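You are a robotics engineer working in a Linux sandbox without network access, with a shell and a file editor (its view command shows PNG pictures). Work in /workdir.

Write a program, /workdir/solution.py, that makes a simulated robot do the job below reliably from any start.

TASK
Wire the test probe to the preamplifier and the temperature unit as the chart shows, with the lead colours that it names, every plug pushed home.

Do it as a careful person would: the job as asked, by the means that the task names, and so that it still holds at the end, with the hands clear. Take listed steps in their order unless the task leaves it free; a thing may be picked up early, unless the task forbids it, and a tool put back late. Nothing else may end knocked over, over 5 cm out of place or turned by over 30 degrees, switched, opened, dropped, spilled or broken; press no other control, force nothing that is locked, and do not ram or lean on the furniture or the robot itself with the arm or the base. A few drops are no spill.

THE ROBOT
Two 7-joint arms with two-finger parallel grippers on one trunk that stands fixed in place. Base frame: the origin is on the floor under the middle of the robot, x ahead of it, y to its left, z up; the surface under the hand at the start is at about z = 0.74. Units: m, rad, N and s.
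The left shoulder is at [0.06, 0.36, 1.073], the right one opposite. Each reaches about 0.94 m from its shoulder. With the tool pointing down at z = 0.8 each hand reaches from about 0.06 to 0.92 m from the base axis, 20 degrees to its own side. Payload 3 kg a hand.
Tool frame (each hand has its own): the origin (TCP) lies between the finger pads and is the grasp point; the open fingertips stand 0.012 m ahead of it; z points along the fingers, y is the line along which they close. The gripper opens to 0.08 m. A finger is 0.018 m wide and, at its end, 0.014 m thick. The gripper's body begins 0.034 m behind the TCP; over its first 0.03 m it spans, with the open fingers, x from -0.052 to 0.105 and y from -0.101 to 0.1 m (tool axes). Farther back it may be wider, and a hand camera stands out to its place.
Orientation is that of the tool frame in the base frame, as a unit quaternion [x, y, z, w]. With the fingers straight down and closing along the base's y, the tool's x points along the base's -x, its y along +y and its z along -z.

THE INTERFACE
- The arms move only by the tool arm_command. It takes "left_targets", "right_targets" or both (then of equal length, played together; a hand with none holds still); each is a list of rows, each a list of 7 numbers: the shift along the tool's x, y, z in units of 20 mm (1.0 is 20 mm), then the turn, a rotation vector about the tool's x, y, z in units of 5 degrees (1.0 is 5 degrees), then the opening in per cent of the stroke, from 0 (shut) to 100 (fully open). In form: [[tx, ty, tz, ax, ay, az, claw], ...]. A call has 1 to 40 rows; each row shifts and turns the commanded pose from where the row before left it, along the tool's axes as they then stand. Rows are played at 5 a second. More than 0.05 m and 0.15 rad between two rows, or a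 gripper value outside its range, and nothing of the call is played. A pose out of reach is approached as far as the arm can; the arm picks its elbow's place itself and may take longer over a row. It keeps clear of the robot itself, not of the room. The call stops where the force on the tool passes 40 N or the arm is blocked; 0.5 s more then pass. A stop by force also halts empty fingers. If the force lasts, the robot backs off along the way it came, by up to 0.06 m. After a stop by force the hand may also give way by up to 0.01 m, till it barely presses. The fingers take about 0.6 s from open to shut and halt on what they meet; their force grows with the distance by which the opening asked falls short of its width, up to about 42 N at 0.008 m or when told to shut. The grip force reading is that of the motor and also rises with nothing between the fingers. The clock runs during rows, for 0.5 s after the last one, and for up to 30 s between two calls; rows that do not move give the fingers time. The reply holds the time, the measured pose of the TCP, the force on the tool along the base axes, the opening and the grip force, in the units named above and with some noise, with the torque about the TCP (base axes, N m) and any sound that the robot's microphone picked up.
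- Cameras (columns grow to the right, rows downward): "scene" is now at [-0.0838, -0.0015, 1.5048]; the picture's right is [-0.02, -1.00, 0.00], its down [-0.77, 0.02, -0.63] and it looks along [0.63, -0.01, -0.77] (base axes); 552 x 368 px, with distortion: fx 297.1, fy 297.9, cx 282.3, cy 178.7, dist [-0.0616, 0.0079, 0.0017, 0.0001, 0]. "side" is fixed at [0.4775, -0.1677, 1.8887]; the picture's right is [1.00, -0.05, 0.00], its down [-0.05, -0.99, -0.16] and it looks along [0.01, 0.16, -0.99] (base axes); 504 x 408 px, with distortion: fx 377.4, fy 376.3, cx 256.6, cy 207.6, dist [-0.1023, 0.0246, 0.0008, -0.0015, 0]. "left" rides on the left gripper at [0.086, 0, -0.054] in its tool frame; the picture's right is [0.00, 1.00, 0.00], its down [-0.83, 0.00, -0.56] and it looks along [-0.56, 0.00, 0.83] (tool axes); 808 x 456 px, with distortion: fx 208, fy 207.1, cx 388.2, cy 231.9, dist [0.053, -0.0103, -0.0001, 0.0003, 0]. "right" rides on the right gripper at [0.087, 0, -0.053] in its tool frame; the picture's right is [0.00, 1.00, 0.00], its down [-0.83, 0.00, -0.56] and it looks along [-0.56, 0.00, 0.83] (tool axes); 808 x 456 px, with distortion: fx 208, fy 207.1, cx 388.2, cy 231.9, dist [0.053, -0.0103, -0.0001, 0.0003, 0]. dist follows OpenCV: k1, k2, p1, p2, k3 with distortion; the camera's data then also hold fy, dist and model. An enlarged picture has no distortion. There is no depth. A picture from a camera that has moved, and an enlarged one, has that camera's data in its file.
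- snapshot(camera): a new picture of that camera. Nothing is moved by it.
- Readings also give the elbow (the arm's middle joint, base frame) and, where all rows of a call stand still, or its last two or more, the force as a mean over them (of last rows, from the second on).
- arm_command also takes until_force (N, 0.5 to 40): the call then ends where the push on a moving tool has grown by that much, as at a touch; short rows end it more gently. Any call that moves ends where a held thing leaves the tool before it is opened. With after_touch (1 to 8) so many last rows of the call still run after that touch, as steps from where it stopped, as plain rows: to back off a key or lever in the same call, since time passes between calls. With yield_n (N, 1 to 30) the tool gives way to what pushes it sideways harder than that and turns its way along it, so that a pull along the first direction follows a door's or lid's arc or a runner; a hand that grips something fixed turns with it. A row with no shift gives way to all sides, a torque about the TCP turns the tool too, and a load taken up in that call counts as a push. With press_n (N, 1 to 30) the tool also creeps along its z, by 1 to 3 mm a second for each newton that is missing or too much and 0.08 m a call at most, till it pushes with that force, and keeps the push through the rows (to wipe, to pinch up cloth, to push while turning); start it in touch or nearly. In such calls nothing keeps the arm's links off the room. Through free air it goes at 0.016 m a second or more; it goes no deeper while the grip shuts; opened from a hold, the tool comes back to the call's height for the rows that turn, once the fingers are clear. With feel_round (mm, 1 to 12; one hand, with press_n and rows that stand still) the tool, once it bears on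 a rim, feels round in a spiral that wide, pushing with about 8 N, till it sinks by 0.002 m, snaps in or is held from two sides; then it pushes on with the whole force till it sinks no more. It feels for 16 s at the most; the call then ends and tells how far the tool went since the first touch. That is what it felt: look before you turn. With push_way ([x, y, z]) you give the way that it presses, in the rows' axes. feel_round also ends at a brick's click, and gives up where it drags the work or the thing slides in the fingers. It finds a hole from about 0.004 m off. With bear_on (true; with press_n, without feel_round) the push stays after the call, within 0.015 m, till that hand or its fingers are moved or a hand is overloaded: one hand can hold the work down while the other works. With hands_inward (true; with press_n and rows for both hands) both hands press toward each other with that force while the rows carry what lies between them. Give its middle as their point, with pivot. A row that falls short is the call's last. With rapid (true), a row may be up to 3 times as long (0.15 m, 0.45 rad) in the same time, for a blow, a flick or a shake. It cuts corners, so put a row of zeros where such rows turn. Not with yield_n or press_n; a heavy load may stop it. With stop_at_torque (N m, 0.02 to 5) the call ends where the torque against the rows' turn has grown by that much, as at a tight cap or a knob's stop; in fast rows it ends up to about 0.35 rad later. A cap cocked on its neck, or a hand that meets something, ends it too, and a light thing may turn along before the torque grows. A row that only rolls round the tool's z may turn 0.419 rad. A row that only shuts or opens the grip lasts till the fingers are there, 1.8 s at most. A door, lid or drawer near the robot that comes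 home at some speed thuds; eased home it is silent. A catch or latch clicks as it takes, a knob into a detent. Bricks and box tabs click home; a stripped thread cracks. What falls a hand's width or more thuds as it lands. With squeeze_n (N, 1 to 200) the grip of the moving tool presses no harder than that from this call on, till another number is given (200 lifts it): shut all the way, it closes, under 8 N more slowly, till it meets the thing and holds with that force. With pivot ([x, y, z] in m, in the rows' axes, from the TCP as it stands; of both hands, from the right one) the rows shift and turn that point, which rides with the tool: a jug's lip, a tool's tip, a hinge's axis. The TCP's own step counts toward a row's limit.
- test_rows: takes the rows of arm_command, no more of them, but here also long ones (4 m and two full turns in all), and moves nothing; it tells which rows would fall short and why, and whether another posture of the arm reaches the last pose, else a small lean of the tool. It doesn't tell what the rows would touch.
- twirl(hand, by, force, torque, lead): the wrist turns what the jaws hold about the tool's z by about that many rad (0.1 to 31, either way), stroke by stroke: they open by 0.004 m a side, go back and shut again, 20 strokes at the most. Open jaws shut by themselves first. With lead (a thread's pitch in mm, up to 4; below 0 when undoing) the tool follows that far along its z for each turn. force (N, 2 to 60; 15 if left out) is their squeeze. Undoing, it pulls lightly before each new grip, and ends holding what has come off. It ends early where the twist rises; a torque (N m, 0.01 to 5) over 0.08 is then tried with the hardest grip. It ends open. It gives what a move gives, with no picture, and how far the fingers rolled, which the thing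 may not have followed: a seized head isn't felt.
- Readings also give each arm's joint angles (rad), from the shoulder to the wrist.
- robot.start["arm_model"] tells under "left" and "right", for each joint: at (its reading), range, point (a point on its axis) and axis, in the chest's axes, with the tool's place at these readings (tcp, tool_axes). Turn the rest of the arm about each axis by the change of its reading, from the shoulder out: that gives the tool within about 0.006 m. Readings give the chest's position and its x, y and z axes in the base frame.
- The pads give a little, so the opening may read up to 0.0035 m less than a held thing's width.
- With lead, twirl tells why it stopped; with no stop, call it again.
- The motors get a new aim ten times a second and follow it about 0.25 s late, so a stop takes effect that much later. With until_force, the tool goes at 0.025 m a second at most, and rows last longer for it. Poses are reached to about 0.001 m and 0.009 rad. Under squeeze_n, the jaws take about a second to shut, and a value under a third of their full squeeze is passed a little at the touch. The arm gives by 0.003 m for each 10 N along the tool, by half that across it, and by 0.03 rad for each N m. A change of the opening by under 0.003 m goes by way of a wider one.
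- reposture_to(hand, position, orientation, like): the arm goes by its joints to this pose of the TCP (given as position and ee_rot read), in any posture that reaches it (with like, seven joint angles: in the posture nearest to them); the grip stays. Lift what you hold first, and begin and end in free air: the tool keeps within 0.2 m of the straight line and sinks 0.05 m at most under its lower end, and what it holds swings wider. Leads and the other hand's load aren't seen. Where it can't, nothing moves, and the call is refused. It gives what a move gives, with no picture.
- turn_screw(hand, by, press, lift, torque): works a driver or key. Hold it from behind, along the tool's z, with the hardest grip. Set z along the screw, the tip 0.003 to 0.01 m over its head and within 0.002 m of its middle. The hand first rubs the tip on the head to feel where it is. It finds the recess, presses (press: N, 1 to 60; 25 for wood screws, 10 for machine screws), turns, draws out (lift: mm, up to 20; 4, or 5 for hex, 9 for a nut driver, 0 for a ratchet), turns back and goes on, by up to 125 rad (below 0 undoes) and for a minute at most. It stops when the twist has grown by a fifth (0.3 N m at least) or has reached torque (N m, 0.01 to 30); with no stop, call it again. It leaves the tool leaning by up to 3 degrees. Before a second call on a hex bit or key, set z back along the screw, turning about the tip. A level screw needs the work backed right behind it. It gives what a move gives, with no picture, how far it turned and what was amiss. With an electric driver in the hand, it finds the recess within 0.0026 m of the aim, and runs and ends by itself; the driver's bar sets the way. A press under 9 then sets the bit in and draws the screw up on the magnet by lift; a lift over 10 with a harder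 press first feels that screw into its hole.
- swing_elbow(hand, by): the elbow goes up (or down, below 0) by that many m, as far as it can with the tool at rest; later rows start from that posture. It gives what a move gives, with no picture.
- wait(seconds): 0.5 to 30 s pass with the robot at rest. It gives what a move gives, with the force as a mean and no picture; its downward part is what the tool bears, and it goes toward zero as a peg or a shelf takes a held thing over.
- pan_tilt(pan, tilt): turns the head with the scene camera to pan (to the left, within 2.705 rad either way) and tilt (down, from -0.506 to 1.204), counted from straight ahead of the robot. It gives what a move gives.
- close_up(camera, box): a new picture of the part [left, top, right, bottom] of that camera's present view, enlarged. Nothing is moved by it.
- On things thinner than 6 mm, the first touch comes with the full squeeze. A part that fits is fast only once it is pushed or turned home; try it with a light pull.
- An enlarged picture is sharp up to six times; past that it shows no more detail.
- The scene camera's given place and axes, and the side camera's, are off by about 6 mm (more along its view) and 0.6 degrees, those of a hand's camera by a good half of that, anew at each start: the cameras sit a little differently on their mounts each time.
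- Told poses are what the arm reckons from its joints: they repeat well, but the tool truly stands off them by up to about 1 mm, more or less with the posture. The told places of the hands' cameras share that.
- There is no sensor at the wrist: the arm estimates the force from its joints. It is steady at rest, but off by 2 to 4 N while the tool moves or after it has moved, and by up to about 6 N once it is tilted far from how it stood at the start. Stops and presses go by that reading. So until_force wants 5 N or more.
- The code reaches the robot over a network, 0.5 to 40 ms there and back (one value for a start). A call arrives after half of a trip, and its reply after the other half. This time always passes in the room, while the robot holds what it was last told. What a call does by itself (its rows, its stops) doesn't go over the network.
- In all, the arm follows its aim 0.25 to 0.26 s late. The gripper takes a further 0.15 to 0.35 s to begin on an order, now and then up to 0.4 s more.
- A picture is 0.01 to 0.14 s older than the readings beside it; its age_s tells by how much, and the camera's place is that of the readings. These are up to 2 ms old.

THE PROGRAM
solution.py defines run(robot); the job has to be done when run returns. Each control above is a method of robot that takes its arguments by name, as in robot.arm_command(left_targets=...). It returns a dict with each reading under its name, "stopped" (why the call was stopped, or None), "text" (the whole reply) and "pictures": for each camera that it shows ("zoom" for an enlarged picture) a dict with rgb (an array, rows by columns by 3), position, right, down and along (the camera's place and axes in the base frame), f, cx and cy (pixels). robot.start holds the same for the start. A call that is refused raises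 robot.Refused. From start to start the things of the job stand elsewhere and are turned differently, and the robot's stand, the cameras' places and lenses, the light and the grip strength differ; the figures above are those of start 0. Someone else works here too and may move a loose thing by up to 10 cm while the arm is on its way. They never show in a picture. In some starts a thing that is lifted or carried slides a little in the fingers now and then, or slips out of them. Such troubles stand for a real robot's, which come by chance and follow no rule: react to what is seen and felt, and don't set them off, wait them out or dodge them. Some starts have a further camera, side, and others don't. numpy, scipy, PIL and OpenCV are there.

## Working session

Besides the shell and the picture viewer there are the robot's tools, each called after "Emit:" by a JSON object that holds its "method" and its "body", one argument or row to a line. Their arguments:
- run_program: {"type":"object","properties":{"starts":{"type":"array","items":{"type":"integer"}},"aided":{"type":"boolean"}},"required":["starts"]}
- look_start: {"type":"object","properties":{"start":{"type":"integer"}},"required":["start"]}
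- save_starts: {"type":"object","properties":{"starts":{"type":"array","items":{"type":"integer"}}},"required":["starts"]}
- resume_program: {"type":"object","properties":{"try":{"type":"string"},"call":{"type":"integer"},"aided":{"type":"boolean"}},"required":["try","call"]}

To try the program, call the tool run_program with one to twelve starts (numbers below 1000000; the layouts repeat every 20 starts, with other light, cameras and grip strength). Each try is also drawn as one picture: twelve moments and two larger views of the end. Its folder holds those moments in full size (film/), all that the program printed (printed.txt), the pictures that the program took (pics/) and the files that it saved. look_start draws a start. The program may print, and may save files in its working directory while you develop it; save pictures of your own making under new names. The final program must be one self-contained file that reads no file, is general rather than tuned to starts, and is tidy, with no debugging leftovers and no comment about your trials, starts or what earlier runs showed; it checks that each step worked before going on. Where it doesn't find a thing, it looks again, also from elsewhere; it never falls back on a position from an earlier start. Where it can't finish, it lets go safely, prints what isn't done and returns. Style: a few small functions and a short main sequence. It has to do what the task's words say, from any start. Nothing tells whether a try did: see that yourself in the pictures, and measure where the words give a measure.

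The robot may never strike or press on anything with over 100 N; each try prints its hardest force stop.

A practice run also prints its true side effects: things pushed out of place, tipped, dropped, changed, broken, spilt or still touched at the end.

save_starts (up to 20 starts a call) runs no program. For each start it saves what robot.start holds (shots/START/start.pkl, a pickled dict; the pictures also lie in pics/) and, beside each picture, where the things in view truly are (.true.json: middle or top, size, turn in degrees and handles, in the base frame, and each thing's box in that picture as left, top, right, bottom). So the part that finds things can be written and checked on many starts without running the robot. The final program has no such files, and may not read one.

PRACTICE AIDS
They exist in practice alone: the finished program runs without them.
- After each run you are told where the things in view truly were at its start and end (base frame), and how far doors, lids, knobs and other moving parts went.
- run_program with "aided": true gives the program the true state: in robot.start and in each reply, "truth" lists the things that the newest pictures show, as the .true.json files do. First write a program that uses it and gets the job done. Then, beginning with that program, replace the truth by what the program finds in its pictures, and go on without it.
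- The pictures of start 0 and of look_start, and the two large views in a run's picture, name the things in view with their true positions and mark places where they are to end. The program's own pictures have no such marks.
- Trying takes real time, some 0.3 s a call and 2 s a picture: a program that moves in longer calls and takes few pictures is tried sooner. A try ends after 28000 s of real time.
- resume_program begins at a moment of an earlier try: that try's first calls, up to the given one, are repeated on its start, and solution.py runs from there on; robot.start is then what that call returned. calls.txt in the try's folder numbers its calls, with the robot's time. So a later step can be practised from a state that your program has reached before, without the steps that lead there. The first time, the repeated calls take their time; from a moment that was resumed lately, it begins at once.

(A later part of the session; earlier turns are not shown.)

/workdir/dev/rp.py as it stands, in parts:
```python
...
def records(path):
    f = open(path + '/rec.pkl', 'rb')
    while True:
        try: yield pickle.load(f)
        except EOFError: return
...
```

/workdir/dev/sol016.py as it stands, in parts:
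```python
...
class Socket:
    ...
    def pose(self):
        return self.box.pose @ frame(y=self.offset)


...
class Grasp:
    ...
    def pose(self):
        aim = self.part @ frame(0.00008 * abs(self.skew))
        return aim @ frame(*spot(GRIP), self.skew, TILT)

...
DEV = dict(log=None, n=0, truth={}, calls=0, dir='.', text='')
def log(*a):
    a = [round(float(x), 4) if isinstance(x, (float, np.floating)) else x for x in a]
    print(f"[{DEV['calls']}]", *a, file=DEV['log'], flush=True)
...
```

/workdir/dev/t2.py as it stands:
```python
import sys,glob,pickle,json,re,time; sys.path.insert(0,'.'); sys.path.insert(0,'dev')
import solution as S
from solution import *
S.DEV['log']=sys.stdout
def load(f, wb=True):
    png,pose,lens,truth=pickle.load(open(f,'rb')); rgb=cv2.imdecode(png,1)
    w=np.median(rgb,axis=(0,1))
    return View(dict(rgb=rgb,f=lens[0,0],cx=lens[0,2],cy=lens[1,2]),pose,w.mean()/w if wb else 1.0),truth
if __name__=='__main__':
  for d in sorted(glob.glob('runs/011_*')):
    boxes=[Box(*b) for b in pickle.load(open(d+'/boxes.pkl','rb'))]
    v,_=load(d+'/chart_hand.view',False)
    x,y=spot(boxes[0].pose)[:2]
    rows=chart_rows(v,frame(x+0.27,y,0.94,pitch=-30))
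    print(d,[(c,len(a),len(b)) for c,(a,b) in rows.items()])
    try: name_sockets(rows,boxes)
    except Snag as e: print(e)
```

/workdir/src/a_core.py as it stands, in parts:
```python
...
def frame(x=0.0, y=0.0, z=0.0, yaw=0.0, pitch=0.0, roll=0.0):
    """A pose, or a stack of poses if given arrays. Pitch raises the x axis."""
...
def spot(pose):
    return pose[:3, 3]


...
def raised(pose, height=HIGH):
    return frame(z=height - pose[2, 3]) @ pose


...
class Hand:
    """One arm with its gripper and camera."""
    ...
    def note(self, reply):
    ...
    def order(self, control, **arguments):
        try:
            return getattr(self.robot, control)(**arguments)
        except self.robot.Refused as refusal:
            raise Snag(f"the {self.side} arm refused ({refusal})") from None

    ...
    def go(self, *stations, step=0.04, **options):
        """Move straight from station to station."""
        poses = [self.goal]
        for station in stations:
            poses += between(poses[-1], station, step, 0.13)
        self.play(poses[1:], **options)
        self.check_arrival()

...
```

```bash
cd /workdir; cat src/d_plugs.py; cat dev/t13b.py
```

```text
# ---------------------------------------------------------------- seeing plugs and cables

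def plug_outline(plug, eye):
    """Points on the outline of a plug's coloured part as seen from eye, and the ways outward, in the plug's axes."""
    sight = place(inv(plug), eye)[0]
    sight /= norm(sight)
    axis = np.array([1.0, 0, 0])
    side = np.cross(axis, sight) / norm(np.cross(axis, sight))
    bulge, ahead, slant = np.cross(axis, side) * np.sign(sight[0]), np.cross(sight, side), abs(sight[0])
    edges = [(x * axis + sign * RADIUS * side, sign * side)
             for x in np.linspace(REAR, FRONT, 2 + round(7 * norm(sight[1:]))) for sign in (-1, 1)]
    edges += [((REAR - back) * axis + sign * (0.0057 - 0.18 * back) * side, sign * side)
              for back in np.linspace(0.003, 0.012, 4) for sign in (-1, 1) if back * norm(sight[1:]) > RADIUS * slant]
    for angle, (x, sign) in product(np.radians(np.arange(18, 180, 12)), ((FRONT, 1), (REAR, -1))):
        if sign > 0 or abs(np.cos(angle)) > 0.65:
            way = slant * np.cos(angle) * side + sign * np.sin(angle) * ahead
            edges.append((x * axis + RADIUS * (np.cos(angle) * side + sign * np.sin(angle) * bulge), way / norm(way)))
    return np.swapaxes(edges, 0, 1)


def fit_plug(views, colour, plug, spread, pivot=0.0):
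    """The pose near plug whose outline best fits the views, and its contrast.

    Spread is the doubt in x, y, z, yaw and pitch; the turns are about a point that far ahead of the middle.
    """
    tints = [cv2.GaussianBlur(view.tint(colour), (0, 0), 1) for view in views]
    for gaps, scale in (((0.001, 0.002, 0.004), 1), ((0.0004, 0.0008, 0.0016), 0.4)):
        outlines = [plug_outline(plug, spot(view.pose)) for view in views]

        def moved(trials):
            return plug @ frame(pivot) @ frame(*trials.T) @ frame(-pivot)

        def contrast(trials):
            poses = moved(trials)
            return np.mean([(view.sample(tint, place(poses, points - gap * ways))
                             - view.sample(tint, place(poses, points + gap * ways))).mean(1)
                            for view, tint, (points, ways) in zip(views, tints, outlines) for gap in gaps], axis=0)

        best, score = search(contrast, scale * np.array(spread), rounds=10)
        plug = moved(best)
    return plug, score


def from_above(view, colour, middle, size):
    """A colour's tint on a level square, a millimetre to the pixel, and all turns of a pose at one of its pixels."""
    above = frame(*middle, pitch=-90)
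    plan = view.flat(view.tint(colour), above, size, size, 0.001)
    return plan, lambda pixel: frame(*place(above, [0, *(len(plan) // 2 - pixel) * 0.001])[0], np.arange(0, 360, 5))


def loose_plugs(view, colour, middle, size):
    """Plugs of a colour that lie within a square of the table, as (contrast, pose)."""
    plan, turns_at = from_above(view, colour, [*middle[:2], PLUG_Z], size)
    cores = cv2.erode(np.uint8(plan > 0.25), cv2.getStructuringElement(cv2.MORPH_ELLIPSE, (11, 11)))
    _, _, stats, centres = cv2.connectedComponentsWithStats(cores)
    found = []
    for centre in centres[1:][stats[1:, cv2.CC_STAT_AREA] < 700]:
        turns = turns_at(centre)
        along = view.share(colour, turns, np.linspace(-0.026, -0.012, 8), [-0.002, 0, 0.002])
        beyond = view.share(colour, turns, [0.015, 0.021], [-0.004, 0.004])
        plug, score = max((fit_plug([view], colour, turns[np.argmax(along - beyond)] @ frame(yaw=flip) @ frame(0.003),
                                    [0.003, 0.002, 0, 8, 0]) for flip in (0, 180)), key=lambda fit: fit[1])
        #D log('cand', colour, pp(plug), score)
        if score > 0.14:
            found.append((score, plug))
    return found


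def cable_pieces(view, colour, middle, size):
    """Poses along the straight pieces of a colour's cable within a square of the table."""
    plan, turns_at = from_above(view, colour, [*middle[:2], CABLE_Z], size)
    plan, length, found = cv2.GaussianBlur(plan, (0, 0), 1.5), np.linspace(-0.014, 0.014, 15), []
    while plan.max() > 0.2:
        pixel = cv2.minMaxLoc(plan)[3]
        cv2.circle(plan, pixel, 12, 0, cv2.FILLED)
        turns = turns_at(np.array(pixel))
        contrast = view.share(colour, turns, length, [0]) - 2 * view.share(colour, turns, length, [-0.006, 0.006])
        if contrast.max() > 0.25:
            found.append(turns[np.argmax(contrast)])
    return found

import sys; sys.path.insert(0,'dev')
from t2 import *
data=[]
for f in sorted(glob.glob('runs/01[56]_*/sight*.view')):
    v,(truth,nom)=load(f,False); colour=re.search(r'_([a-z]+)\.view',f).group(1)
    ts=[t for t in truth if t['name']==colour+' plug']
    if not ts: continue
    t=min(ts,key=lambda t:norm(np.array(t['centre'])-spot(nom)))
    if abs(nom[2,1])>0.05: continue
    e=spot(inv(nom)@frame(*t['centre'])); p=t['tilt']-90-np.degrees(np.arcsin(nom[2,0]))
    if abs(p)>20: continue
    data.append((f,v,colour,nom,e,p,v.tint(colour).copy()))
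print(len(data))

def fit2(v,img,nom,gaps):
    img=cv2.GaussianBlur(np.float32(img),(0,0),1)
    zs,ps=np.meshgrid(np.arange(-0.008,0.0051,0.00025),np.arange(-12,25,1.0))
    poses=nom@frame(REAR)@frame(0,0,zs.ravel(),0,ps.ravel())@frame(-REAR)
    pts,ways=plug_outline(nom,spot(v.pose))
    sc=np.mean([(v.sample(img,place(poses,pts-g*ways))-v.sample(img,place(poses,pts+g*ways))).mean(1) for g in gaps],0)
    return poses[np.argmax(sc)],sc.max()
for name,fn,gaps in [('log.04',lambda t:np.log(t+0.04),(0.0004,0.0008)),('log.08',lambda t:np.log(t+0.08),(0.0004,0.0008)),('log.02',lambda t:np.log(t+0.02),(0.0004,0.0008)),('log.04s',lambda t:np.log(t+0.04),(0.0003,)),('log.04w',lambda t:np.log(t+0.04),(0.0004,0.0008,0.0016))]:
    E=[]
    for f,v,colour,nom,e,p,t in data:
        plug,sc=fit2(v,fn(t),nom,gaps); s=inv(nom)@plug
        pm=np.degrees(np.arcsin(s[2,0]))
        E.append((pm-p,(s[2,3]+TIP*s[2,0]-e[2]-TIP*np.sin(np.radians(p)))*1000,(s[0,3]-e[0])*1000,sc,p,pm))
    E=np.array(E)
    print(name,'pitch',E[:,0].mean().round(1),E[:,0].std().round(1),np.percentile(E[:,0],[0,5,95,100]).round(1),'tip',E[:,1].mean().round(1),E[:,1].std().round(1),np.percentile(E[:,1],[0,5,95,100]).round(1),'sc',E[:,3].min().round(2),flush=True)
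    print('   big:',[(round(a),round(b)) for a,b in E[np.abs(E[:,4])>3.5][:,4:]])
    print('   out:',[(d[0][5:].replace('_start','/').replace('/sight',':')[:-5],round(x[4]),round(x[5])) for d,x in zip(data,E) if abs(x[0]-E[:,0].mean())>4])
```

```bash
cd /workdir; cat src/c_chart.py; cat dev/tail.py; cat dev/sub.py; cat dev/build.py; cat dev/sq.sh; cat dev/vw.py; cat dev/t14.py; ls runs | tail -20; nproc; df -h /workdir | tail -1
```

```text
# ---------------------------------------------------------------- the chart

def standard(ink):
    """A word's picture brought to a standard size in several slightly different ways, as unit vectors."""
    moments = cv2.moments(ink)
    x, y, wide, high = (moments[name] / moments["m00"] for name in ("m10", "m01", "mu20", "mu02"))
    wide, high = 2.1 * np.sqrt(wide), 2.1 * np.sqrt(high)
    ways = []
    for left, right in product((0.96, 1, 1.04), repeat=2):
        warp = np.array([[(left + right) * wide / 120, 0, x - left * wide], [0, high / 20, y - high]])
        word = cv2.warpAffine(ink, warp, (121, 41), flags=cv2.INTER_LINEAR | cv2.WARP_INVERSE_MAP)
        word = cv2.GaussianBlur(word, (0, 0), 2).ravel()
        ways.append((word - word.mean()) / norm(word - word.mean()))
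    return np.array(ways)


def words(grey):
    """The words in one line of print, dark on light or light on dark."""
    shade = np.log(cv2.GaussianBlur(grey, (0, 0), 0.8) + 20)
    shade *= np.sign(np.mean((shade - cv2.blur(shade, (41, 41))) ** 3))
    ink = cv2.morphologyEx(shade, cv2.MORPH_TOPHAT, cv2.getStructuringElement(cv2.MORPH_ELLIPSE, (17, 17)))
    ink = np.clip(ink / np.percentile(ink, 99) - 0.25, 0, 0.4)
    rows, columns = np.flatnonzero((ink > 0.15).sum(1) > 3), np.flatnonzero((ink > 0.15).sum(0) > 1)
    spans = np.split(columns, np.flatnonzero(np.diff(columns) > 0.36 * len(rows)) + 1)
    found = [standard(ink[:, span[0]:span[-1] + 1].copy()) for span in spans if len(span) > 6]
    if not found:
        raise Snag("a line of print is blank")
    return found


def cells(grey):
    """The corners of each outlined cell in an upright picture, clockwise from the top left."""
    paper = np.uint8(grey > 0.88 * cv2.blur(grey, (25, 25)))
    for outline in cv2.findContours(paper, cv2.RETR_LIST, cv2.CHAIN_APPROX_NONE)[0]:
        x, y = outline[:, 0].T
        corners = np.float32(outline[[np.argmin(x + y), np.argmax(x - y), np.argmax(x + y), np.argmin(x - y)], 0])
        width, height = norm(corners[1] - corners[0]), norm(corners[3] - corners[0])
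        if 30 < height < width / 2 and abs(cv2.contourArea(outline, oriented=True) / cv2.contourArea(corners) + 1) < 0.15:
            yield corners


def cell_words(grey, corners):
    width, height = int(norm(corners[1] - corners[0])), int(norm(corners[3] - corners[0]))
    upright = cv2.getPerspectiveTransform(corners, np.float32([[0, 0], [width, 0], [width, height], [0, height]]))
    return words(cv2.warpPerspective(grey, upright, (width, height))[4:-4, 3:-3])


def chart_rows(view, sheet):
    """For each colour of bar, the words in the two cells that the bar joins."""
    grey = view.flat(view.grey, sheet, 0.7, 0.45, 0.0006)
    tints = {colour: view.flat(view.tint(colour), sheet, 0.7, 0.45, 0.0006) for colour in HUES}
    rows, found = {}, list(cells(grey))
    for left, right, colour in product(found, found, HUES):
        x, y = np.linspace(left[1:3].mean(0), right[[0, 3]].mean(0), 12)[2:-2].astype(int).T
        if x[-1] > x[0] and tints[colour][y, x].min() > 0.2:
            rows[colour] = cell_words(grey, left), cell_words(grey, right)
    return rows


def name_sockets(rows, boxes):
    """The socket that each cell names: its last word is a label, the one before ends a box's title."""
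    sockets = [(box, y) for box in boxes for y in box.offsets]
    names = [(words(box.cut(0, TITLE_Z, BOX_WIDTH[box.count] - 0.008, 0.021))[-1],
              words(box.cut(y, LABEL_Z, SOCKET_PITCH[box.count] - 0.002, 0.023))[-1]) for box, y in sockets]
    named = {}
    for colour, cell in [(colour, cell) for colour, row in rows.items() for cell in row if len(cell) > 1]:
        likeness = [(cell[-2] @ title.T).max() + (cell[-1] @ label.T).max() for title, label in names]
        second, best = np.argsort(likeness)[-2:]
        #D log('name', colour, best, likeness[best], likeness[second])
        if likeness[best] > max(1.45, likeness[second] + 0.04):
            named[best] = Socket(*sockets[best], colour)
    if len(named) != 2 * len(HUES):
        raise Snag("the chart's names do not match the labels")
    return list(named.values())


def read_chart(hands, boxes):
    """The sockets to be wired. The chart is looked for behind one box after another."""
    for height, box in product((1.22, 1.15), boxes):
        x, y = spot(box.pose)[:2]
        sheet, hand = frame(x + 0.27, y, 0.94, pitch=-30), nearer_hand(hands, box.pose)
        hand.travel(frame(x - 0.03, y, height, pitch=25))
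        view = hand.look(place(sheet, lattice([0], [-0.3, 0.3], [-0.16, 0.16])))
        park(hand)
        try:
            return name_sockets(chart_rows(view, sheet), boxes)
        except Snag:
            study_face(hands, box, aside=0.03)
    raise Snag("the chart could not be read")


# ======================== development only
import pickle as _pickle, traceback as _tb, time as _time
np.set_printoptions(precision=4, suppress=True, linewidth=200)
DEV = dict(log=None, n=0, truth={}, calls=0, dir='.', text='')
def log(*a):
    a = [round(float(x), 4) if isinstance(x, (float, np.floating)) else x for x in a]
    print(f"[{DEV['calls']}]", *a, file=DEV['log'], flush=True)
def pp(pose):
    y, p, r = Rotation.from_matrix(pose[:3, :3]).as_euler('ZYX', degrees=True)
    return f"({pose[0,3]:.4f} {pose[1,3]:.4f} {pose[2,3]:.4f} y{y:.1f} p{-p:.1f} r{r:.1f})"
def log_reply(hand, r):
    extra = ' '.join(f'{k}={r[k]}' for k in r if k not in DEV['keys'] and k != 'truth' and 'allow a turn' not in k and 'mean' not in k and 'stop' not in k)
    log(f"   t={r['time']:.1f} {hand.side[0]} {pp(hand.pose)} err={np.round((spot(hand.pose)-spot(hand.goal))*1000,1)} F={np.round(hand.force,1)} w={hand.width} q={np.round(r[hand.side+'_joint angles'],1).tolist()} {(r['stopped'] or '')[:90]} {extra}")
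def save_image(name, im):
    im = np.clip(im, 0, 255).astype(np.uint8)
    DEV['n'] += 1
    cv2.imwrite(f"{DEV['dir']}/d{DEV['calls']:03d}_{name}.jpg", im[..., ::-1] if im.ndim == 3 else im)
def true_pose(t):
    return frame(*t['centre'], t['yaw'] + 90, 0)
class Recorder:
    def __init__(s, robot):
        s._r = robot; s.start = robot.start; s.Refused = robot.Refused
        s._f = open('rec.pkl', 'wb'); s._put('start', {}, robot.start)
    def _put(s, name, kw, r):
        r = dict(r); r['pictures'] = {c: dict(p, rgb=cv2.imencode('.png', p['rgb'])[1]) for c, p in r.get('pictures', {}).items()}
        _pickle.dump((name, kw, r), s._f); s._f.flush()
    def __getattr__(s, name):
        def call(**kw):
            DEV['calls'] += 1
            r = getattr(s._r, name)(**kw); s._put(name, kw, r)
            if 'truth' in r: DEV['truth'] = r['truth']
            DEV['text'] = r.get('text', ''); DEV['reply'] = r
            return r
        return call
_run = run
def run(robot):
    DEV['keys'] = set(robot.start); DEV['calls'] = 0
    if type(robot).__name__ != 'Replay':
        DEV['log'] = open('log.txt', 'w'); robot = Recorder(robot)
    t0 = _time.process_time()
    try: _run(robot)
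    except Exception:
        log(_tb.format_exc()); print(_tb.format_exc()[-600:])
    log('cpu', _time.process_time() - t0)
def truth_of(colour, pose):
    ts = [t for t in DEV['truth'] if t['name'] == colour + ' plug']
    if not ts: return 'no truth'
    t = min(ts, key=lambda t: norm(np.array(t['centre']) - spot(pose)))
    e = inv(pose) @ frame(*t['centre'], t['yaw'] + 90, 90 - t.get('tilt', 0))
    return f"T{np.round(spot(e) * 1000, 1)} y{heading(e):.0f} tilt{t.get('tilt')}"
def keep(name, view, extra=None):
    _pickle.dump((cv2.imencode('.png', view.rgb.clip(0, 255).astype(np.uint8))[1], view.pose, view.lens, (DEV['truth'], extra)), open(f"{DEV['dir']}/{name}.view", 'wb'))
def truths(colour):
    return ' '.join(f"({t['centre'][0]:.3f} {t['centre'][1]:.3f} {t['centre'][2]:.3f} y{(t['yaw']+270)%360-180:.0f} t{t.get('tilt')})" for t in DEV['truth'] if t['name'] == colour + ' plug')
def sub(path, pairs):
    s=open(path).read()
    for a,b in pairs:
        if isinstance(a,tuple):
            i=s.index(a[0]); j=s.index(a[1],i) if a[1] else len(s); s=s[:i]+b+s[j:]
        else:
            assert s.count(a)==1,(path,a,s.count(a)); s=s.replace(a,b)
    open(path,'w').write(s)
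import sys, re, glob
# build.py [final] [files...]
args = sys.argv[1:]
final = 'final' in args
files = [a for a in args if a.endswith('.py')] or sorted(glob.glob('src/*.py'))
src = ''.join(open(f).read() for f in files)
if final:
    src = ''.join(l for l in src.splitlines(True) if not l.lstrip().startswith('#D')).rstrip() + '\n'
else:
    src = re.sub(r'^(\s*)#D ', r'\1', src, flags=re.M) + open('dev/tail.py').read()
open('solution.py', 'w').write(src)
print(len(src.splitlines()), 'lines')
#!/bin/bash
# sq.sh run [start]: short story of moves
for d in runs/$1_start${2:-*}; do echo "== $d $(tail -1 $d/printed.txt | cut -c1-100)"; grep -E "CHOOSE|SNAG|FELT|REDISCOVER|REPOSTURE|Error|passed|heard" $d/log.txt | grep -v "heard=[^ ]*snap" | sed -E 's/ p-?0.0 r-?0.0//g; s/0\.7480 //g; s/0\.7422 //; s/ skew 0(\.0)?//; s/ clutter 0.0 / /; s/ err=.*w=/ w=/; s/ q=\[[^]]*\]//; s/the force on the tool changed.*/force/; s/ 0\.78[0-9]+ y[-0-9.]+\)/)/; s/([0-9]\.[0-9]{3})[0-9]/\1/g' | cut -c1-${W:-130}; done
import sys; sys.path.insert(0,'dev')
from t2 import *
from rp import records, dec
def views(run, want=None):
    """yields call, hand, view, truth for each close-up"""
    rec=list(records('runs/'+run)); start=dec(rec[0][2])
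    class R: pass
    R.start=start
    hands={s:Hand(R,s) for s in ('left','right')}
    cal={}
    for m in re.finditer(r'\[(\d+)\] calibrate (\w+) \[([^]]*)\]',open(f'runs/{run}/log.txt').read()):
        cal[int(m.group(1))]=np.array(m.group(3).split(),float)/[1000,1000,1000,1]
    for i,(name,kw,r) in enumerate(rec):
        if name!='close_up' or (want and i not in want and i not in cal): continue
        h=hands[kw['camera']]; h.note(dict(r,stopped=None)) if h.side+'_position' in r else None
        j=i
        while h.side+'_position' not in rec[j][2]: j-=1
        h.note(rec[j][2])
        v=View(dec(r)['pictures']['zoom'],h.pose@h.mount,h.gains)
        if i in cal:
            h.mount=h.mount@frame(*cal[i]); w=np.median(v.rgb,axis=(0,1)); h.gains=w.mean()/w
            continue
        yield i,h,v,r.get('truth',[])
import sys; sys.path.insert(0,'dev')
from t2 import *
def benches():
    for n in range(20):
        th={}
        for f in glob.glob(f'shots/{n}/**/*.true.json',recursive=True):
            j=json.load(open(f)); j=j if isinstance(j,list) else j.get('things',j)
            for t in j: th[t['name']]=t
        try: boxes=[Box(frame(*th[k]['centre'][:2],SOCKET_Z,th[k]['yaw']+90)@frame(-0.075),c) for k,c in (('preamplifier',4),('test probe',4),('temperature unit',2))]
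        except KeyError as e: print(n,'missing',e); continue
        p,q,t=boxes
        socks=[Socket(p,0.025,'yellow'),Socket(p,-0.025,'blue'),Socket(p,-0.075,'green'),Socket(q,0.075,'green'),Socket(q,0.025,'blue'),Socket(q,-0.025,'yellow'),Socket(q,-0.075,'red'),Socket(t,0.035,'red')]
        yield n,Bench([],boxes,socks)
def st(bench,socket,grip):
    def posed(roll): return socket.pose@frame(-HOME,roll=roll)@grip
    def room(roll):
        home=posed(roll); ready=backed(home,socket,0.022)
        way=[raised(ready),*between(raised(ready),ready,0.015,1),backed(home,socket,0.011),home]
        return min(bench.room(*way),place(home,HAND_HULL)[:,2].min()-TABLE-0.004)
    r=max(range(-40,41,2),key=lambda r:min(room(r),0.008)-0.00002*abs(r))
    return r,room(r)
if __name__=='__main__':
  for n,b in benches():
    out=''
    for i,s in enumerate(b.sockets):
        for o in b.sockets: o.wired=o is not s
        r,m=st(b,s,GRIP)
        if r or m<0.005:
            out+=f'  s{i}: '+'|'.join('%d %.1f'%((lambda x:(x[0],x[1]*1000))(st(b,s,g))) for g in (GRIP,frame(-0.013,0,0.0076,pitch=26),frame(-0.014,0,0.0078,pitch=28),frame(-0.012,0,0.0078,pitch=30)))
    print(n,out)
011_start7
012_start0
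012_start4
013_start0
013_start1
014_start0
014_start1
015_start0
015_start1
015_start2
015_start3
016_start10
016_start11
016_start4
016_start5
016_start6
016_start7
016_start8
016_start9
017_start5
2
/dev/vda        252G  3.5G   78G   5% /
```

View /workdir/start0/pics/000_scene.png

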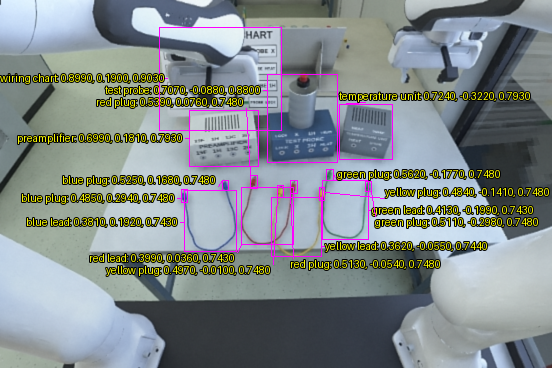

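```bash
cd /workdir; python3 dev/t13b.py 2>&1 | head -8; cat dev/elb.py; python3 dev/elb.py 016 2>&1 | tail -12; ls runs/016_start6 runs/016_start6/film | head -30; cat runs/016_start6/printed.txt | tail -5
```

```text
85
log.04 pitch 0.3 2.0 [-6.9 -2.9  3.3  5.8] tip 0.5 0.8 [-2.1 -0.6  1.8  2.9] sc 0.95
   big: [(4, 3), (7, 3), (5, 4), (14, 13), (4, 4), (5, 5), (7, 8), (-5, -3), (9, 10), (5, 4), (11, 8), (6, 4), (11, 10), (5, 5), (5, 3), (5, 2), (9, 11), (8, 11)]
   out: [('015/2:411_blue', -3, 2), ('016/10:466_blue', 1, -6), ('016/10:518_blue', -1, 4), ('016/8:125_red', 3, 9), ('016/9:332_blue', 0, -6)]
log.08 pitch 0.1 1.9 [-6.3 -2.9  2.8  5.8] tip 0.4 0.8 [-2.1 -0.8  1.5  2.9] sc 0.8
   big: [(4, 3), (7, 3), (5, 4), (14, 13), (4, 3), (5, 5), (7, 8), (-5, -3), (9, 10), (5, 4), (11, 8), (6, 4), (11, 10), (5, 5), (5, 3), (5, 2), (9, 11), (8, 11)]
   out: [('015/2:411_blue', -3, 2), ('016/10:466_blue', 1, -5), ('016/8:125_red', 3, 9), ('016/9:332_blue', 0, -6)]
log.02 pitch 0.7 2.7 [-6.9 -2.9  3.9 15.9] tip 0.7 1.2 [-2.1 -0.6  2.1  8.8] sc 1.05
import sys; sys.path.insert(0,'dev')
from rp import *
import re
for d in sorted(glob.glob(f'runs/{sys.argv[1]}_start*')):
    rec=list(records(d)); o=''
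    for s in ('left','right'):
        E=[(r[s+'_elbow'][2],i) for i,(n,k,r) in enumerate(rec) if s+'_elbow' in r]
        z,i=min(E); r=rec[i][2]
        o+=f" | {s[0]} min@{i} {np.round(r[s+'_elbow'],2)} tcp {np.round(r[s+'_position'],2)} n<1.15:{sum(e<1.15 for e,_ in E)}"
    print(d[5:],o)
016_start10  | l min@892 [0.14 0.08 1.22] tcp [0.58 0.   0.8 ] n<1.15:0 | r min@960 [ 0.27 -0.6   1.11] tcp [ 0.67 -0.25  0.79] n<1.15:3
016_start11  | l min@91 [0.32 0.22 1.21] tcp [ 0.68 -0.04  0.79] n<1.15:0 | r min@402 [ 0.3  -0.16  1.18] tcp [0.69 0.11 0.79] n<1.15:0
016_start4  | l min@635 [0.18 0.12 1.26] tcp [ 0.57 -0.01  0.79] n<1.15:0 | r min@537 [ 0.   -0.66  1.2 ] tcp [ 0.42 -0.45  1.1 ] n<1.15:0
016_start5  | l min@549 [0.3  0.47 1.26] tcp [0.59 0.19 0.79] n<1.15:0 | r min@434 [ 0.19 -0.09  1.2 ] tcp [ 0.64 -0.18  0.79] n<1.15:0
016_start6  | l min@813 [0.1  0.07 1.21] tcp [ 0.41 -0.18  0.76] n<1.15:0 | r min@338 [ 0.31 -0.57  1.11] tcp [ 0.64 -0.17  0.79] n<1.15:47
016_start7  | l min@105 [0.32 0.2  1.19] tcp [ 0.57 -0.16  0.79] n<1.15:0 | r min@310 [ 0.14 -0.08  1.23] tcp [0.49 0.13 0.76] n<1.15:0
016_start8  | l min@353 [0.29 0.2  1.23] tcp [ 0.67 -0.    0.79] n<1.15:0 | r min@418 [ 0.32 -0.18  1.17] tcp [0.66 0.15 0.79] n<1.15:0
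016_start9  | l min@223 [0.03 0.06 1.19] tcp [ 0.44 -0.01  0.76] n<1.15:0 | r min@325 [ 0.09 -0.09  1.26] tcp [ 0.45 -0.09  0.76] n<1.15:0
runs/016_start6:
calls.txt
film
film.png
log.txt
pics
printed.txt
rec.pkl
sight1057_green.view
sight1110_green.view
sight126_red.view
sight151_red.view
sight211_red.view
sight230_red.view
sight293_red.view
sight321_red.view
sight409_yellow.view
sight459_yellow.view
sight539_red.view
sight561_red.view
sight649_blue.view
sight701_blue.view
sight77_red.view
sight918_red.view
sight941_red.view
solution.py

runs/016_start6/film:
00_0s.png
01_56s.png
Not done: these leads are not wired: red
```

```bash
cd /workdir; python3 - <<'E'
import sys; sys.path.insert(0,'dev')
from t2 import *
from rp import records
rec=list(records('runs/016_start6'))
prev=None
for i,(n,kw,r) in enumerate(rec):
    if 'right_elbow' in r and ('right_targets' in kw or kw.get('hand')=='right'):
        e=np.array(r['right_elbow'])
        if prev is None or norm(e-prev)>0.06 or r.get('stopped'):
            if e[1]<-0.5 or e[2]<1.28: print(i,n[:7],len(kw.get('right_targets',[])),np.round(r['right_position'],2),'elbow',e.round(2),np.round(r['right_joint angles'],1),(r['stopped'] or '')[:50])
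            prev=e
print(json.dumps(rec[0][2]['arm_model']['right'])[:1500])
E
```

```text
180 arm_com 9 [ 0.42 -0.45  1.1 ] elbow [-0.04 -0.58  1.29] [ 0.9 -1.  -0.9  2.5 -0.7  1.4  0.4] 
209 arm_com 4 [ 0.6  -0.16  0.87] elbow [ 0.14 -0.11  1.27] [-1.6 -0.8  2.   2.2  1.9  0.5 -0.5] 
210 arm_com 9 [ 0.6  -0.16  0.79] elbow [ 0.16 -0.08  1.21] [-1.7 -1.   2.1  2.2  2.2  0.6 -0.7] 
227 arm_com 3 [ 0.62 -0.16  0.79] elbow [ 0.17 -0.08  1.2 ] [-1.7 -1.   2.1  2.1  2.2  0.6 -0.6] stopped in row 2 (right hand): the force on the to
251 arm_com 3 [ 0.63 -0.17  0.79] elbow [ 0.17 -0.08  1.2 ] [-1.7 -1.   2.1  2.1  2.1  0.6 -0.6] stopped in row 2 (right hand): the force on the to
254 arm_com 5 [ 0.6  -0.16  0.87] elbow [ 0.13 -0.1   1.26] [-1.6 -0.8  2.   2.3  1.9  0.5 -0.5] 
255 arm_com 6 [ 0.51 -0.19  0.87] elbow [ 0.06 -0.11  1.28] [-1.3 -0.8  1.9  2.5  1.6  0.4 -0.6] 
256 arm_com 6 [ 0.49 -0.19  0.77] elbow [ 0.08 -0.06  1.21] [-1.4 -1.   2.1  2.4  2.   0.5 -0.9] 
291 arm_com 4 [ 0.61 -0.16  0.87] elbow [ 0.29 -0.53  1.24] [-0.9  0.9  1.2  2.2 -1.9  0.5  2. ] 
292 arm_com 8 [ 0.62 -0.16  0.79] elbow [ 0.31 -0.55  1.15] [-0.9  1.2  1.1  2.2 -2.2  0.6  2.1] 
343 arm_com 6 [ 0.51 -0.19  0.87] elbow [ 0.24 -0.58  1.24] [-1.2  1.   1.4  2.5 -1.8  0.9  1.5] 
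344 arm_com 6 [ 0.48 -0.19  0.77] elbow [ 0.28 -0.57  1.19] [-1.   1.1  1.2  2.5 -2.1  0.9  1.7] 
348 arm_com 7 [ 0.47 -0.2   0.87] elbow [ 0.22 -0.58  1.25] [-1.2  1.   1.5  2.6 -1.8  0.9  1.6] 
350 arm_com 9 [ 0.46 -0.26  0.93] elbow [ 0.13 -0.62  1.25] [-1.6  1.   1.8  2.7 -1.5  1.   1.2] stopped in row 4 (right hand): the arm was blocked
352 arm_com 7 [ 0.46 -0.26  0.93] elbow [ 0.13 -0.62  1.26] [-1.6  1.   1.8  2.7 -1.5  1.   1.2] stopped in row 2 (right hand): the arm was blocked
354 arm_com 7 [ 0.46 -0.26  0.94] elbow [ 0.12 -0.62  1.26] [-1.6  1.   1.8  2.7 -1.5  1.   1.2] stopped in row 2 (right hand): the arm was blocked
356 arm_com 7 [ 0.46 -0.26  0.94] elbow [ 0.12 -0.61  1.27] [-1.7  0.9  1.8  2.7 -1.4  1.   1.2] stopped in row 2 (right hand): the arm was blocked
358 arm_com 7 [ 0.45 -0.28  0.96] elbow [ 0.09 -0.62  1.27] [-1.7  1.   1.9  2.7 -1.3  1.   1.1] stopped in row 3 (right hand): the arm was blocked
360 arm_com 6 [ 0.45 -0.28  0.96] elbow [ 0.09 -0.62  1.27] [-1.7  1.   1.9  2.7 -1.3  1.   1.1] stopped in row 2 (right hand): the arm was blocked
362 arm_com 6 [ 0.45 -0.28  0.96] elbow [ 0.09 -0.61  1.28] [-1.8  0.9  1.9  2.7 -1.3  1.   1. ] stopped in row 2 (right hand): the arm was blocked
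364 arm_com 6 [ 0.44 -0.29  0.97] elbow [ 0.07 -0.62  1.27] [-1.8  1.   2.   2.8 -1.2  1.   1. ] stopped in row 3 (right hand): the arm was blocked
366 arm_com 6 [ 0.44 -0.3   0.98] elbow [ 0.07 -0.62  1.27] [-1.8  1.   2.   2.8 -1.2  1.   0.9] stopped in row 2 (right hand): the arm was blocked
368 arm_com 5 [ 0.44 -0.3   0.98] elbow [ 0.06 -0.61  1.29] [-1.9  0.9  2.   2.8 -1.2  1.   0.9] stopped in row 2 (right hand): the arm was blocked
370 arm_com 5 [ 0.44 -0.32  1.  ] elbow [ 0.03 -0.6   1.29] [-2.   0.9  2.1  2.7 -1.   1.1  0.8] stopped in row 3 (right hand): the arm was blocked
372 arm_com 5 [ 0.43 -0.36  1.03] elbow [-0.01 -0.6   1.28] [-2.1  1.   2.2  2.7 -0.9  1.2  0.6] stopped in row 3 (right hand): the arm was blocked
537 arm_com 4 [ 0.63 -0.16  0.87] elbow [ 0.16 -0.12  1.27] [-1.7 -0.8  2.1  2.2  1.8  0.5 -0.5] 
538 arm_com 9 [ 0.63 -0.16  0.79] elbow [ 0.19 -0.1   1.22] [-1.8 -0.9  2.2  2.1  2.1  0.5 -0.7] 
558 arm_com 3 [ 0.65 -0.17  0.79] elbow [ 0.2  -0.09  1.21] [-1.8 -1.   2.2  2.   2.1  0.5 -0.7] stopped in row 3 (right hand): the force on the to
578 arm_com 3 [ 0.65 -0.17  0.79] elbow [ 0.19 -0.09  1.2 ] [-1.8 -1.   2.2  2.1  2.1  0.5 -0.6] stopped in row 3 (right hand): the force on the to
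581 arm_com 5 [ 0.62 -0.16  0.87] elbow [ 0.16 -0.12  1.27] [-1.7 -0.8  2.1  2.2  1.8  0.5 -0.5] 
583 arm_com 6 [ 0.48 -0.2   0.77] elbow [ 0.1  -0.08  1.24] [-1.5 -0.9  2.2  2.4  2.   0.4 -1. ] 
916 arm_com 4 [ 0.63 -0.16  0.87] elbow [ 0.17 -0.13  1.28] [-1.7 -0.7  2.1  2.2  1.8  0.4 -0.5] 
917 arm_com 9 [ 0.63 -0.16  0.79] elbow [ 0.19 -0.1   1.22] [-1.8 -0.9  2.2  2.1  2.1  0.5 -0.7] 
959 arm_com 3 [ 0.65 -0.17  0.79] elbow [ 0.2  -0.1   1.21] [-1.9 -1.   2.2  2.   2.1  0.5 -0.6] stopped in row 3 (right hand): the force on the to
962 arm_com 5 [ 0.63 -0.16  0.87] elbow [ 0.17 -0.13  1.27] [-1.7 -0.8  2.1  2.2  1.8  0.5 -0.5] 
964 arm_com 6 [ 0.48 -0.2   0.77] elbow [ 0.11 -0.08  1.24] [-1.5 -0.9  2.2  2.4  2.   0.3 -1. ] 
{"at": [0.12793, 0.13107, 0.085, 1.86454, -0.01152, 1.14808, 0.21729], "range": [[-2.86234, 2.86234], [-1.72788, 1.72788], [-2.86234, 2.86234], [0.10472, 3.03687], [-2.86234, 2.86234], [-0.57596, 3.12414], [-3.64774, 2.07694]], "point": [[0.06, -0.36, 0.0], [0.06, -0.36, 0.0], [0.101, -0.3547, 0.3133], [0.1809, -0.3374, 0.3025], [0.556, -0.2556, 0.2197], [0.556, -0.2556, 0.2197], [0.6418, -0.2367, 0.1125]], "axis": [[0.0, 0.0, 1.0], [-0.1275, 0.9918, 0.0], [0.1296, 0.0167, 0.9914], [-0.2106, 0.9775, 0.0111], [0.8899, 0.1964, -0.4117], [-0.2153, 0.9766, 0.0005], [-0.0017, 0.0002, -1.0]], "slides": [false, false, false, false, false, false, false], "tcp": [0.6416, -0.2367, 0.0125], "tool_axes": [[-1.0, 0.0004, 0.0017], [0.0003, 1.0, 0.0002], [-0.0017, 0.0002, -1.0]]}
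```

```bash
cd /workdir; ls runs/016_start6/film; python3 - <<'E'
import cv2,glob,numpy as np
fs=sorted(glob.glob('runs/016_start6/film/*.png'))
ims=[cv2.imread(f) for f in fs]
print([i.shape for i in ims][:3])
sel=[ims[0],ims[4]]
cv2.imwrite('v/m.jpg',np.hstack([cv2.resize(i,(640,int(640*i.shape[0]/i.shape[1]))) for i in sel]))
E
ls shots/6 shots/6/* | head -30
```

```text
00_0s.png
01_56s.png
02_101s.png
03_177s.png
04_246s.png
05_387s.png
06_533s.png
07_781s.png
08_914s.png
09_1143s.png
10_1340s.png
11_1642s.png
[(400, 640, 3), (400, 640, 3), (400, 640, 3)]
shots/6/start.pkl

shots/6:
pics
start.pkl

shots/6/pics:
000_left.json
000_left.png
000_left.true.json
000_right.json
000_right.png
000_right.true.json
000_scene.json
000_scene.png
000_scene.true.json
000_side.json
000_side.png
000_side.true.json
```

View /workdir/v/m.jpg

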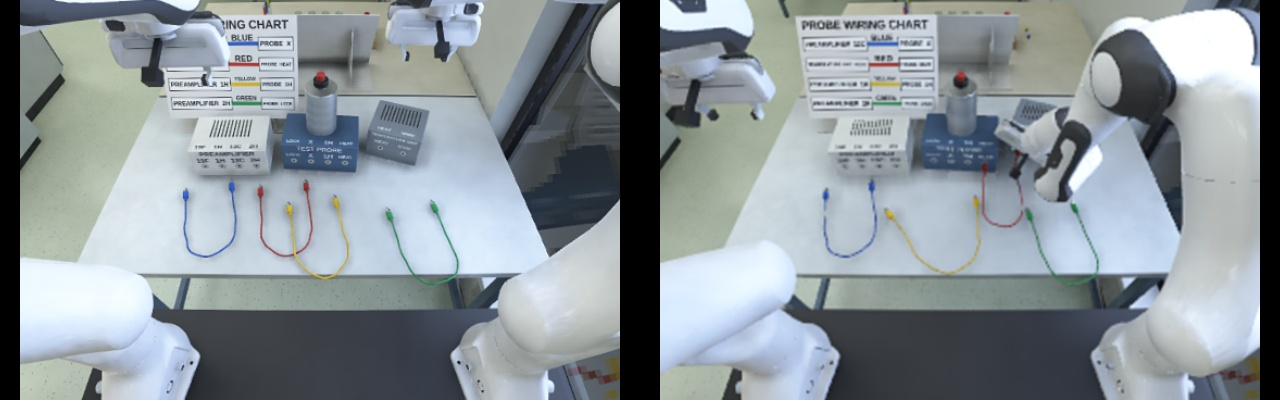

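```bash
cd /workdir; cat > dev/elb.py <<'E'
import sys; sys.path.insert(0,'dev')
from rp import *
import re
lim=float(sys.argv[2]) if len(sys.argv)>2 else 0.52
for d in sorted(glob.glob(f'runs/{sys.argv[1]}_start*')):
    rec=list(records(d)); 
    for s,sg in (('left',1),('right',-1)):
        prev=None; out=False; k=0
        for i,(n,kw,r) in enumerate(rec):
            if s+'_elbow' not in r: continue
            e=np.array(r[s+'_elbow'])
            if e[1]*sg>lim and not out and k<4:
                k+=1
                print(d[5:],s[0],i,n[:5],'from',np.round(pp_,2),prev.round(2),'to',np.round(r[s+'_position'],2),e.round(2))
            out=e[1]*sg>lim; prev=e; pp_=r[s+'_position']
E
python3 dev/elb.py 016; python3 dev/elb.py 015
```

```text
016_start10 l 539 arm_c from [0.53 0.14 0.87] [0.17 0.24 1.36] to [0.42 0.45 1.1 ] [-0.05  0.55  1.32]
016_start10 l 839 arm_c from [0.54 0.09 0.87] [0.26 0.37 1.34] to [0.42 0.45 1.1 ] [-0.04  0.59  1.28]
016_start10 r 946 arm_c from [ 0.47 -0.3   0.87] [ 0.14 -0.36  1.39] to [ 0.47 -0.3   0.8 ] [ 0.22 -0.55  1.28]
016_start4 l 329 arm_c from [0.42 0.21 0.87] [0.16 0.5  1.35] to [0.42 0.45 1.1 ] [-0.04  0.59  1.28]
016_start4 l 641 arm_c from [ 0.56 -0.01  0.87] [0.16 0.15 1.31] to [0.42 0.45 1.1 ] [-0.05  0.57  1.3 ]
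016_start4 r 97 arm_c from [ 0.54 -0.29  0.87] [ 0.2  -0.42  1.36] to [ 0.42 -0.45  1.1 ] [-0.04 -0.57  1.3 ]
016_start4 r 148 arm_c from [ 0.55 -0.16  0.87] [ 0.17 -0.23  1.35] to [ 0.42 -0.45  1.1 ] [-0.05 -0.57  1.3 ]
016_start4 r 436 arm_c from [ 0.55 -0.06  0.87] [ 0.16 -0.19  1.33] to [ 0.42 -0.45  1.1 ] [-0.05 -0.58  1.29]
016_start4 r 537 arm_c from [ 0.38 -0.09  0.87] [ 0.27 -0.5   1.28] to [ 0.42 -0.45  1.1 ] [ 0.   -0.66  1.2 ]
016_start5 l 284 arm_c from [0.5  0.37 0.76] [0.24 0.52 1.3 ] to [0.5  0.37 0.76] [0.23 0.54 1.29]
016_start5 l 552 arm_c from [0.58 0.2  0.87] [0.25 0.46 1.32] to [0.42 0.45 1.1 ] [-0.04  0.59  1.28]
016_start5 r 643 arm_c from [ 0.58 -0.06  0.87] [ 0.18 -0.19  1.32] to [ 0.42 -0.45  1.1 ] [-0.05 -0.54  1.32]
016_start6 l 428 arm_c from [0.53 0.3  0.87] [0.18 0.34 1.37] to [0.42 0.45 1.1 ] [-0.05  0.53  1.33]
016_start6 l 670 arm_c from [0.53 0.25 0.87] [0.2  0.41 1.36] to [0.42 0.45 1.1 ] [-0.05  0.57  1.3 ]
016_start6 l 817 arm_c from [ 0.4  -0.18  0.87] [0.09 0.1  1.27] to [0.42 0.45 1.1 ] [-0.02  0.62  1.25]
016_start6 l 1079 arm_c from [0.53 0.2  0.87] [0.18 0.28 1.37] to [0.42 0.45 1.1 ] [-0.06  0.53  1.33]
016_start6 r 180 arm_c from [ 0.47 -0.19  0.87] [ 0.15 -0.29  1.38] to [ 0.42 -0.45  1.1 ] [-0.04 -0.58  1.29]
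016_start6 r 291 arm_c from [ 0.58 -0.14  0.9 ] [ 0.24 -0.4   1.34] to [ 0.61 -0.16  0.87] [ 0.29 -0.53  1.24]
016_start7 l 222 arm_c from [ 0.56 -0.02  0.87] [0.16 0.15 1.31] to [0.42 0.45 1.1 ] [-0.04  0.58  1.29]
016_start7 r 249 arm_c from [ 0.51 -0.22  0.87] [ 0.16 -0.27  1.37] to [ 0.51 -0.22  1.27] [ 0.08 -0.52  1.35]
016_start7 r 314 arm_c from [0.48 0.13 0.87] [ 0.11 -0.12  1.29] to [ 0.42 -0.45  1.1 ] [-0.03 -0.6   1.27]
016_start9 l 480 arm_c from [0.54 0.05 0.87] [0.15 0.18 1.33] to [0.42 0.45 1.1 ] [-0.04  0.59  1.28]
016_start9 r 147 arm_c from [ 0.55 -0.2   0.87] [ 0.18 -0.27  1.36] to [ 0.42 -0.45  1.1 ] [-0.06 -0.52  1.33]
016_start9 r 353 arm_c from [ 0.54 -0.1   0.87] [ 0.16 -0.21  1.34] to [ 0.42 -0.45  1.1 ] [-0.05 -0.57  1.3 ]
015_start0 l 263 arm_c from [0.48 0.29 0.78] [0.24 0.5  1.3 ] to [0.48 0.29 0.75] [0.25 0.53 1.27]
015_start0 l 266 arm_c from [0.48 0.29 0.87] [0.16 0.47 1.36] to [0.47 0.29 1.27] [0.04 0.58 1.31]
015_start0 l 352 arm_c from [0.48 0.14 1.  ] [0.13 0.35 1.39] to [0.42 0.45 1.1 ] [-0.05  0.53  1.33]
015_start0 l 457 arm_c from [0.48 0.13 1.  ] [0.12 0.34 1.39] to [0.42 0.45 1.1 ] [-0.05  0.54  1.32]
015_start0 r 365 arm_c from [ 0.5  -0.29  0.87] [ 0.16 -0.3   1.38] to [ 0.5  -0.29  1.27] [ 0.05 -0.56  1.33]
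015_start0 r 404 arm_c from [ 0.48 -0.28  1.  ] [ 0.1  -0.45  1.38] to [ 0.42 -0.45  1.1 ] [-0.05 -0.55  1.32]
015_start1 l 346 arm_c from [0.47 0.24 1.  ] [0.1  0.41 1.39] to [0.42 0.45 1.1 ] [-0.06  0.53  1.32]
015_start2 l 249 arm_c from [0.43 0.2  1.  ] [0.09 0.44 1.39] to [0.42 0.45 1.1 ] [-0.05  0.54  1.32]
015_start3 l 386 arm_c from [0.38 0.41 0.87] [0.04 0.49 1.37] to [0.37 0.41 1.27] [-0.06  0.53  1.32]
```

```bash
cd /workdir; python3 - <<'E'
import sys; sys.path.insert(0,'dev')
from t2 import *
ims=[]
for n in range(20):
    s=pickle.load(open(f'shots/{n}/start.pkl','rb')); p=s['pictures']['scene']
    K=np.array([[p['f'],0,p['cx']],[0,p.get('fy',p['f']),p['cy']],[0,0,1]])
    xs,ys=np.meshgrid(np.arange(1.1,0.1,-0.004),np.arange(0.9,-0.9,-0.004),indexing='ij')
    P=np.stack([xs,ys,xs*0+0.74],-1).reshape(-1,3)
    R=np.array([p['right'],p['down'],p['along']]); C=(P-p['position'])@R.T
    uv=cv2.projectPoints(C,np.zeros(3),np.zeros(3),K,np.array(p['dist'],float))[0].reshape(*xs.shape,2).astype(np.float32)
    im=cv2.remap(p['rgb'],uv,None,cv2.INTER_LINEAR)[...,::-1].copy()
    for y in (-0.7,-0.6,0.6): cv2.line(im,(int((0.9-y)/0.004),0),(int((0.9-y)/0.004),250),(0,0,255),1)
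    cv2.putText(im,str(n),(5,20),0,0.7,(0,255,255),2)
    ims.append(cv2.resize(im,None,fx=0.7,fy=0.7,interpolation=cv2.INTER_AREA))
cv2.imwrite('v/m.jpg',np.vstack([np.hstack(ims[i:i+4]) for i in range(0,20,4)]))
E
```

```text
(no output)
```

View /workdir/v/m.jpg

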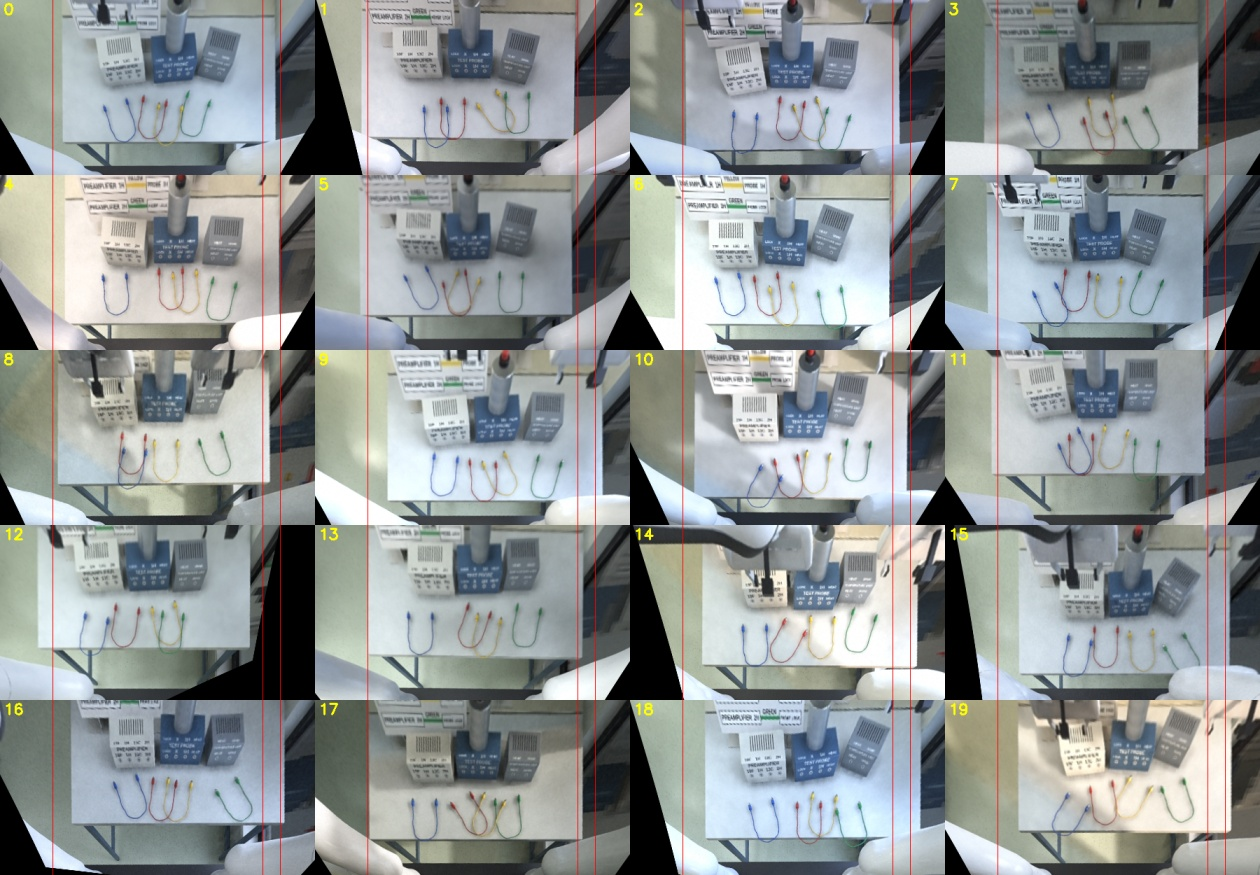

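```bash
cd /workdir; cat > dev/x_elbow.py <<'E'

def run(robot):
    h = Hand(robot, "right")
    def show(tag):
        r = DEV['reply']; log('X', tag, np.round(r['right_position'], 2), 'E', np.round(r['right_elbow'], 2), np.round(r['right_joint angles'], 1).tolist())
    def repo(pose, like):
        turn = Rotation.from_matrix(pose[:3, :3] * h.FLIP).as_quat()
        h.note(h.order("reposture_to", hand=h.side, position=spot(pose).tolist(), orientation=turn.tolist(), like=like))
        h.goal = h.pose; h.go(pose)
    def swing(by):
        h.note(h.order("swing_elbow", hand=h.side, by=by)); show(f'swing{by}'); log('X   ', DEV['text'][:150].replace('\n', ' '))
    nat = [0, 0, 0, 2.1, 0, 1.1, 0]
    for name, like in (('nat', nat), ('A', [1.0, 0.4, -1.0, 2.3, 0.5, 1.0, 0]), ('B', [-1.4, -0.5, 1.4, 2.3, 0.6, 1.0, -0.3])):
        for yaw in (0, -20):
            log('X ----', name, yaw)
            try:
                repo(frame(0.47, -0.3, 1.06, yaw, 23), like); show('over')
                h.go(raised(h.goal)); show('high')
                h.go(raised(h.goal, 0.79)); show('low')
                if name == 'nat': swing(0.2); h.go(raised(h.goal, 0.78)); show('low2')
                h.go(raised(h.goal)); h.go(frame(0.47, -0.3, 1.27, 0, 23)); show('hang')
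                h.go(frame(0.5, -0.28, 0.9, -20, 23)); show('before')
                h.go(frame(0.5, -0.28, 0.87, -20, 0, 25) @ frame(pitch=23)); show('rolled')
                h.go(raised(h.goal, 0.82)); show('ready')
                h.go(raised(h.goal)); h.go(frame(0.42, -0.45, 1.1)); show('park')
                if name == 'nat': swing(0.2); swing(-0.04); swing(0.2)
            except Snag as s: log('X snag', s)
E
python3 dev/build.py src/a_core.py dev/x_elbow.py
```

```text
362 lines
```

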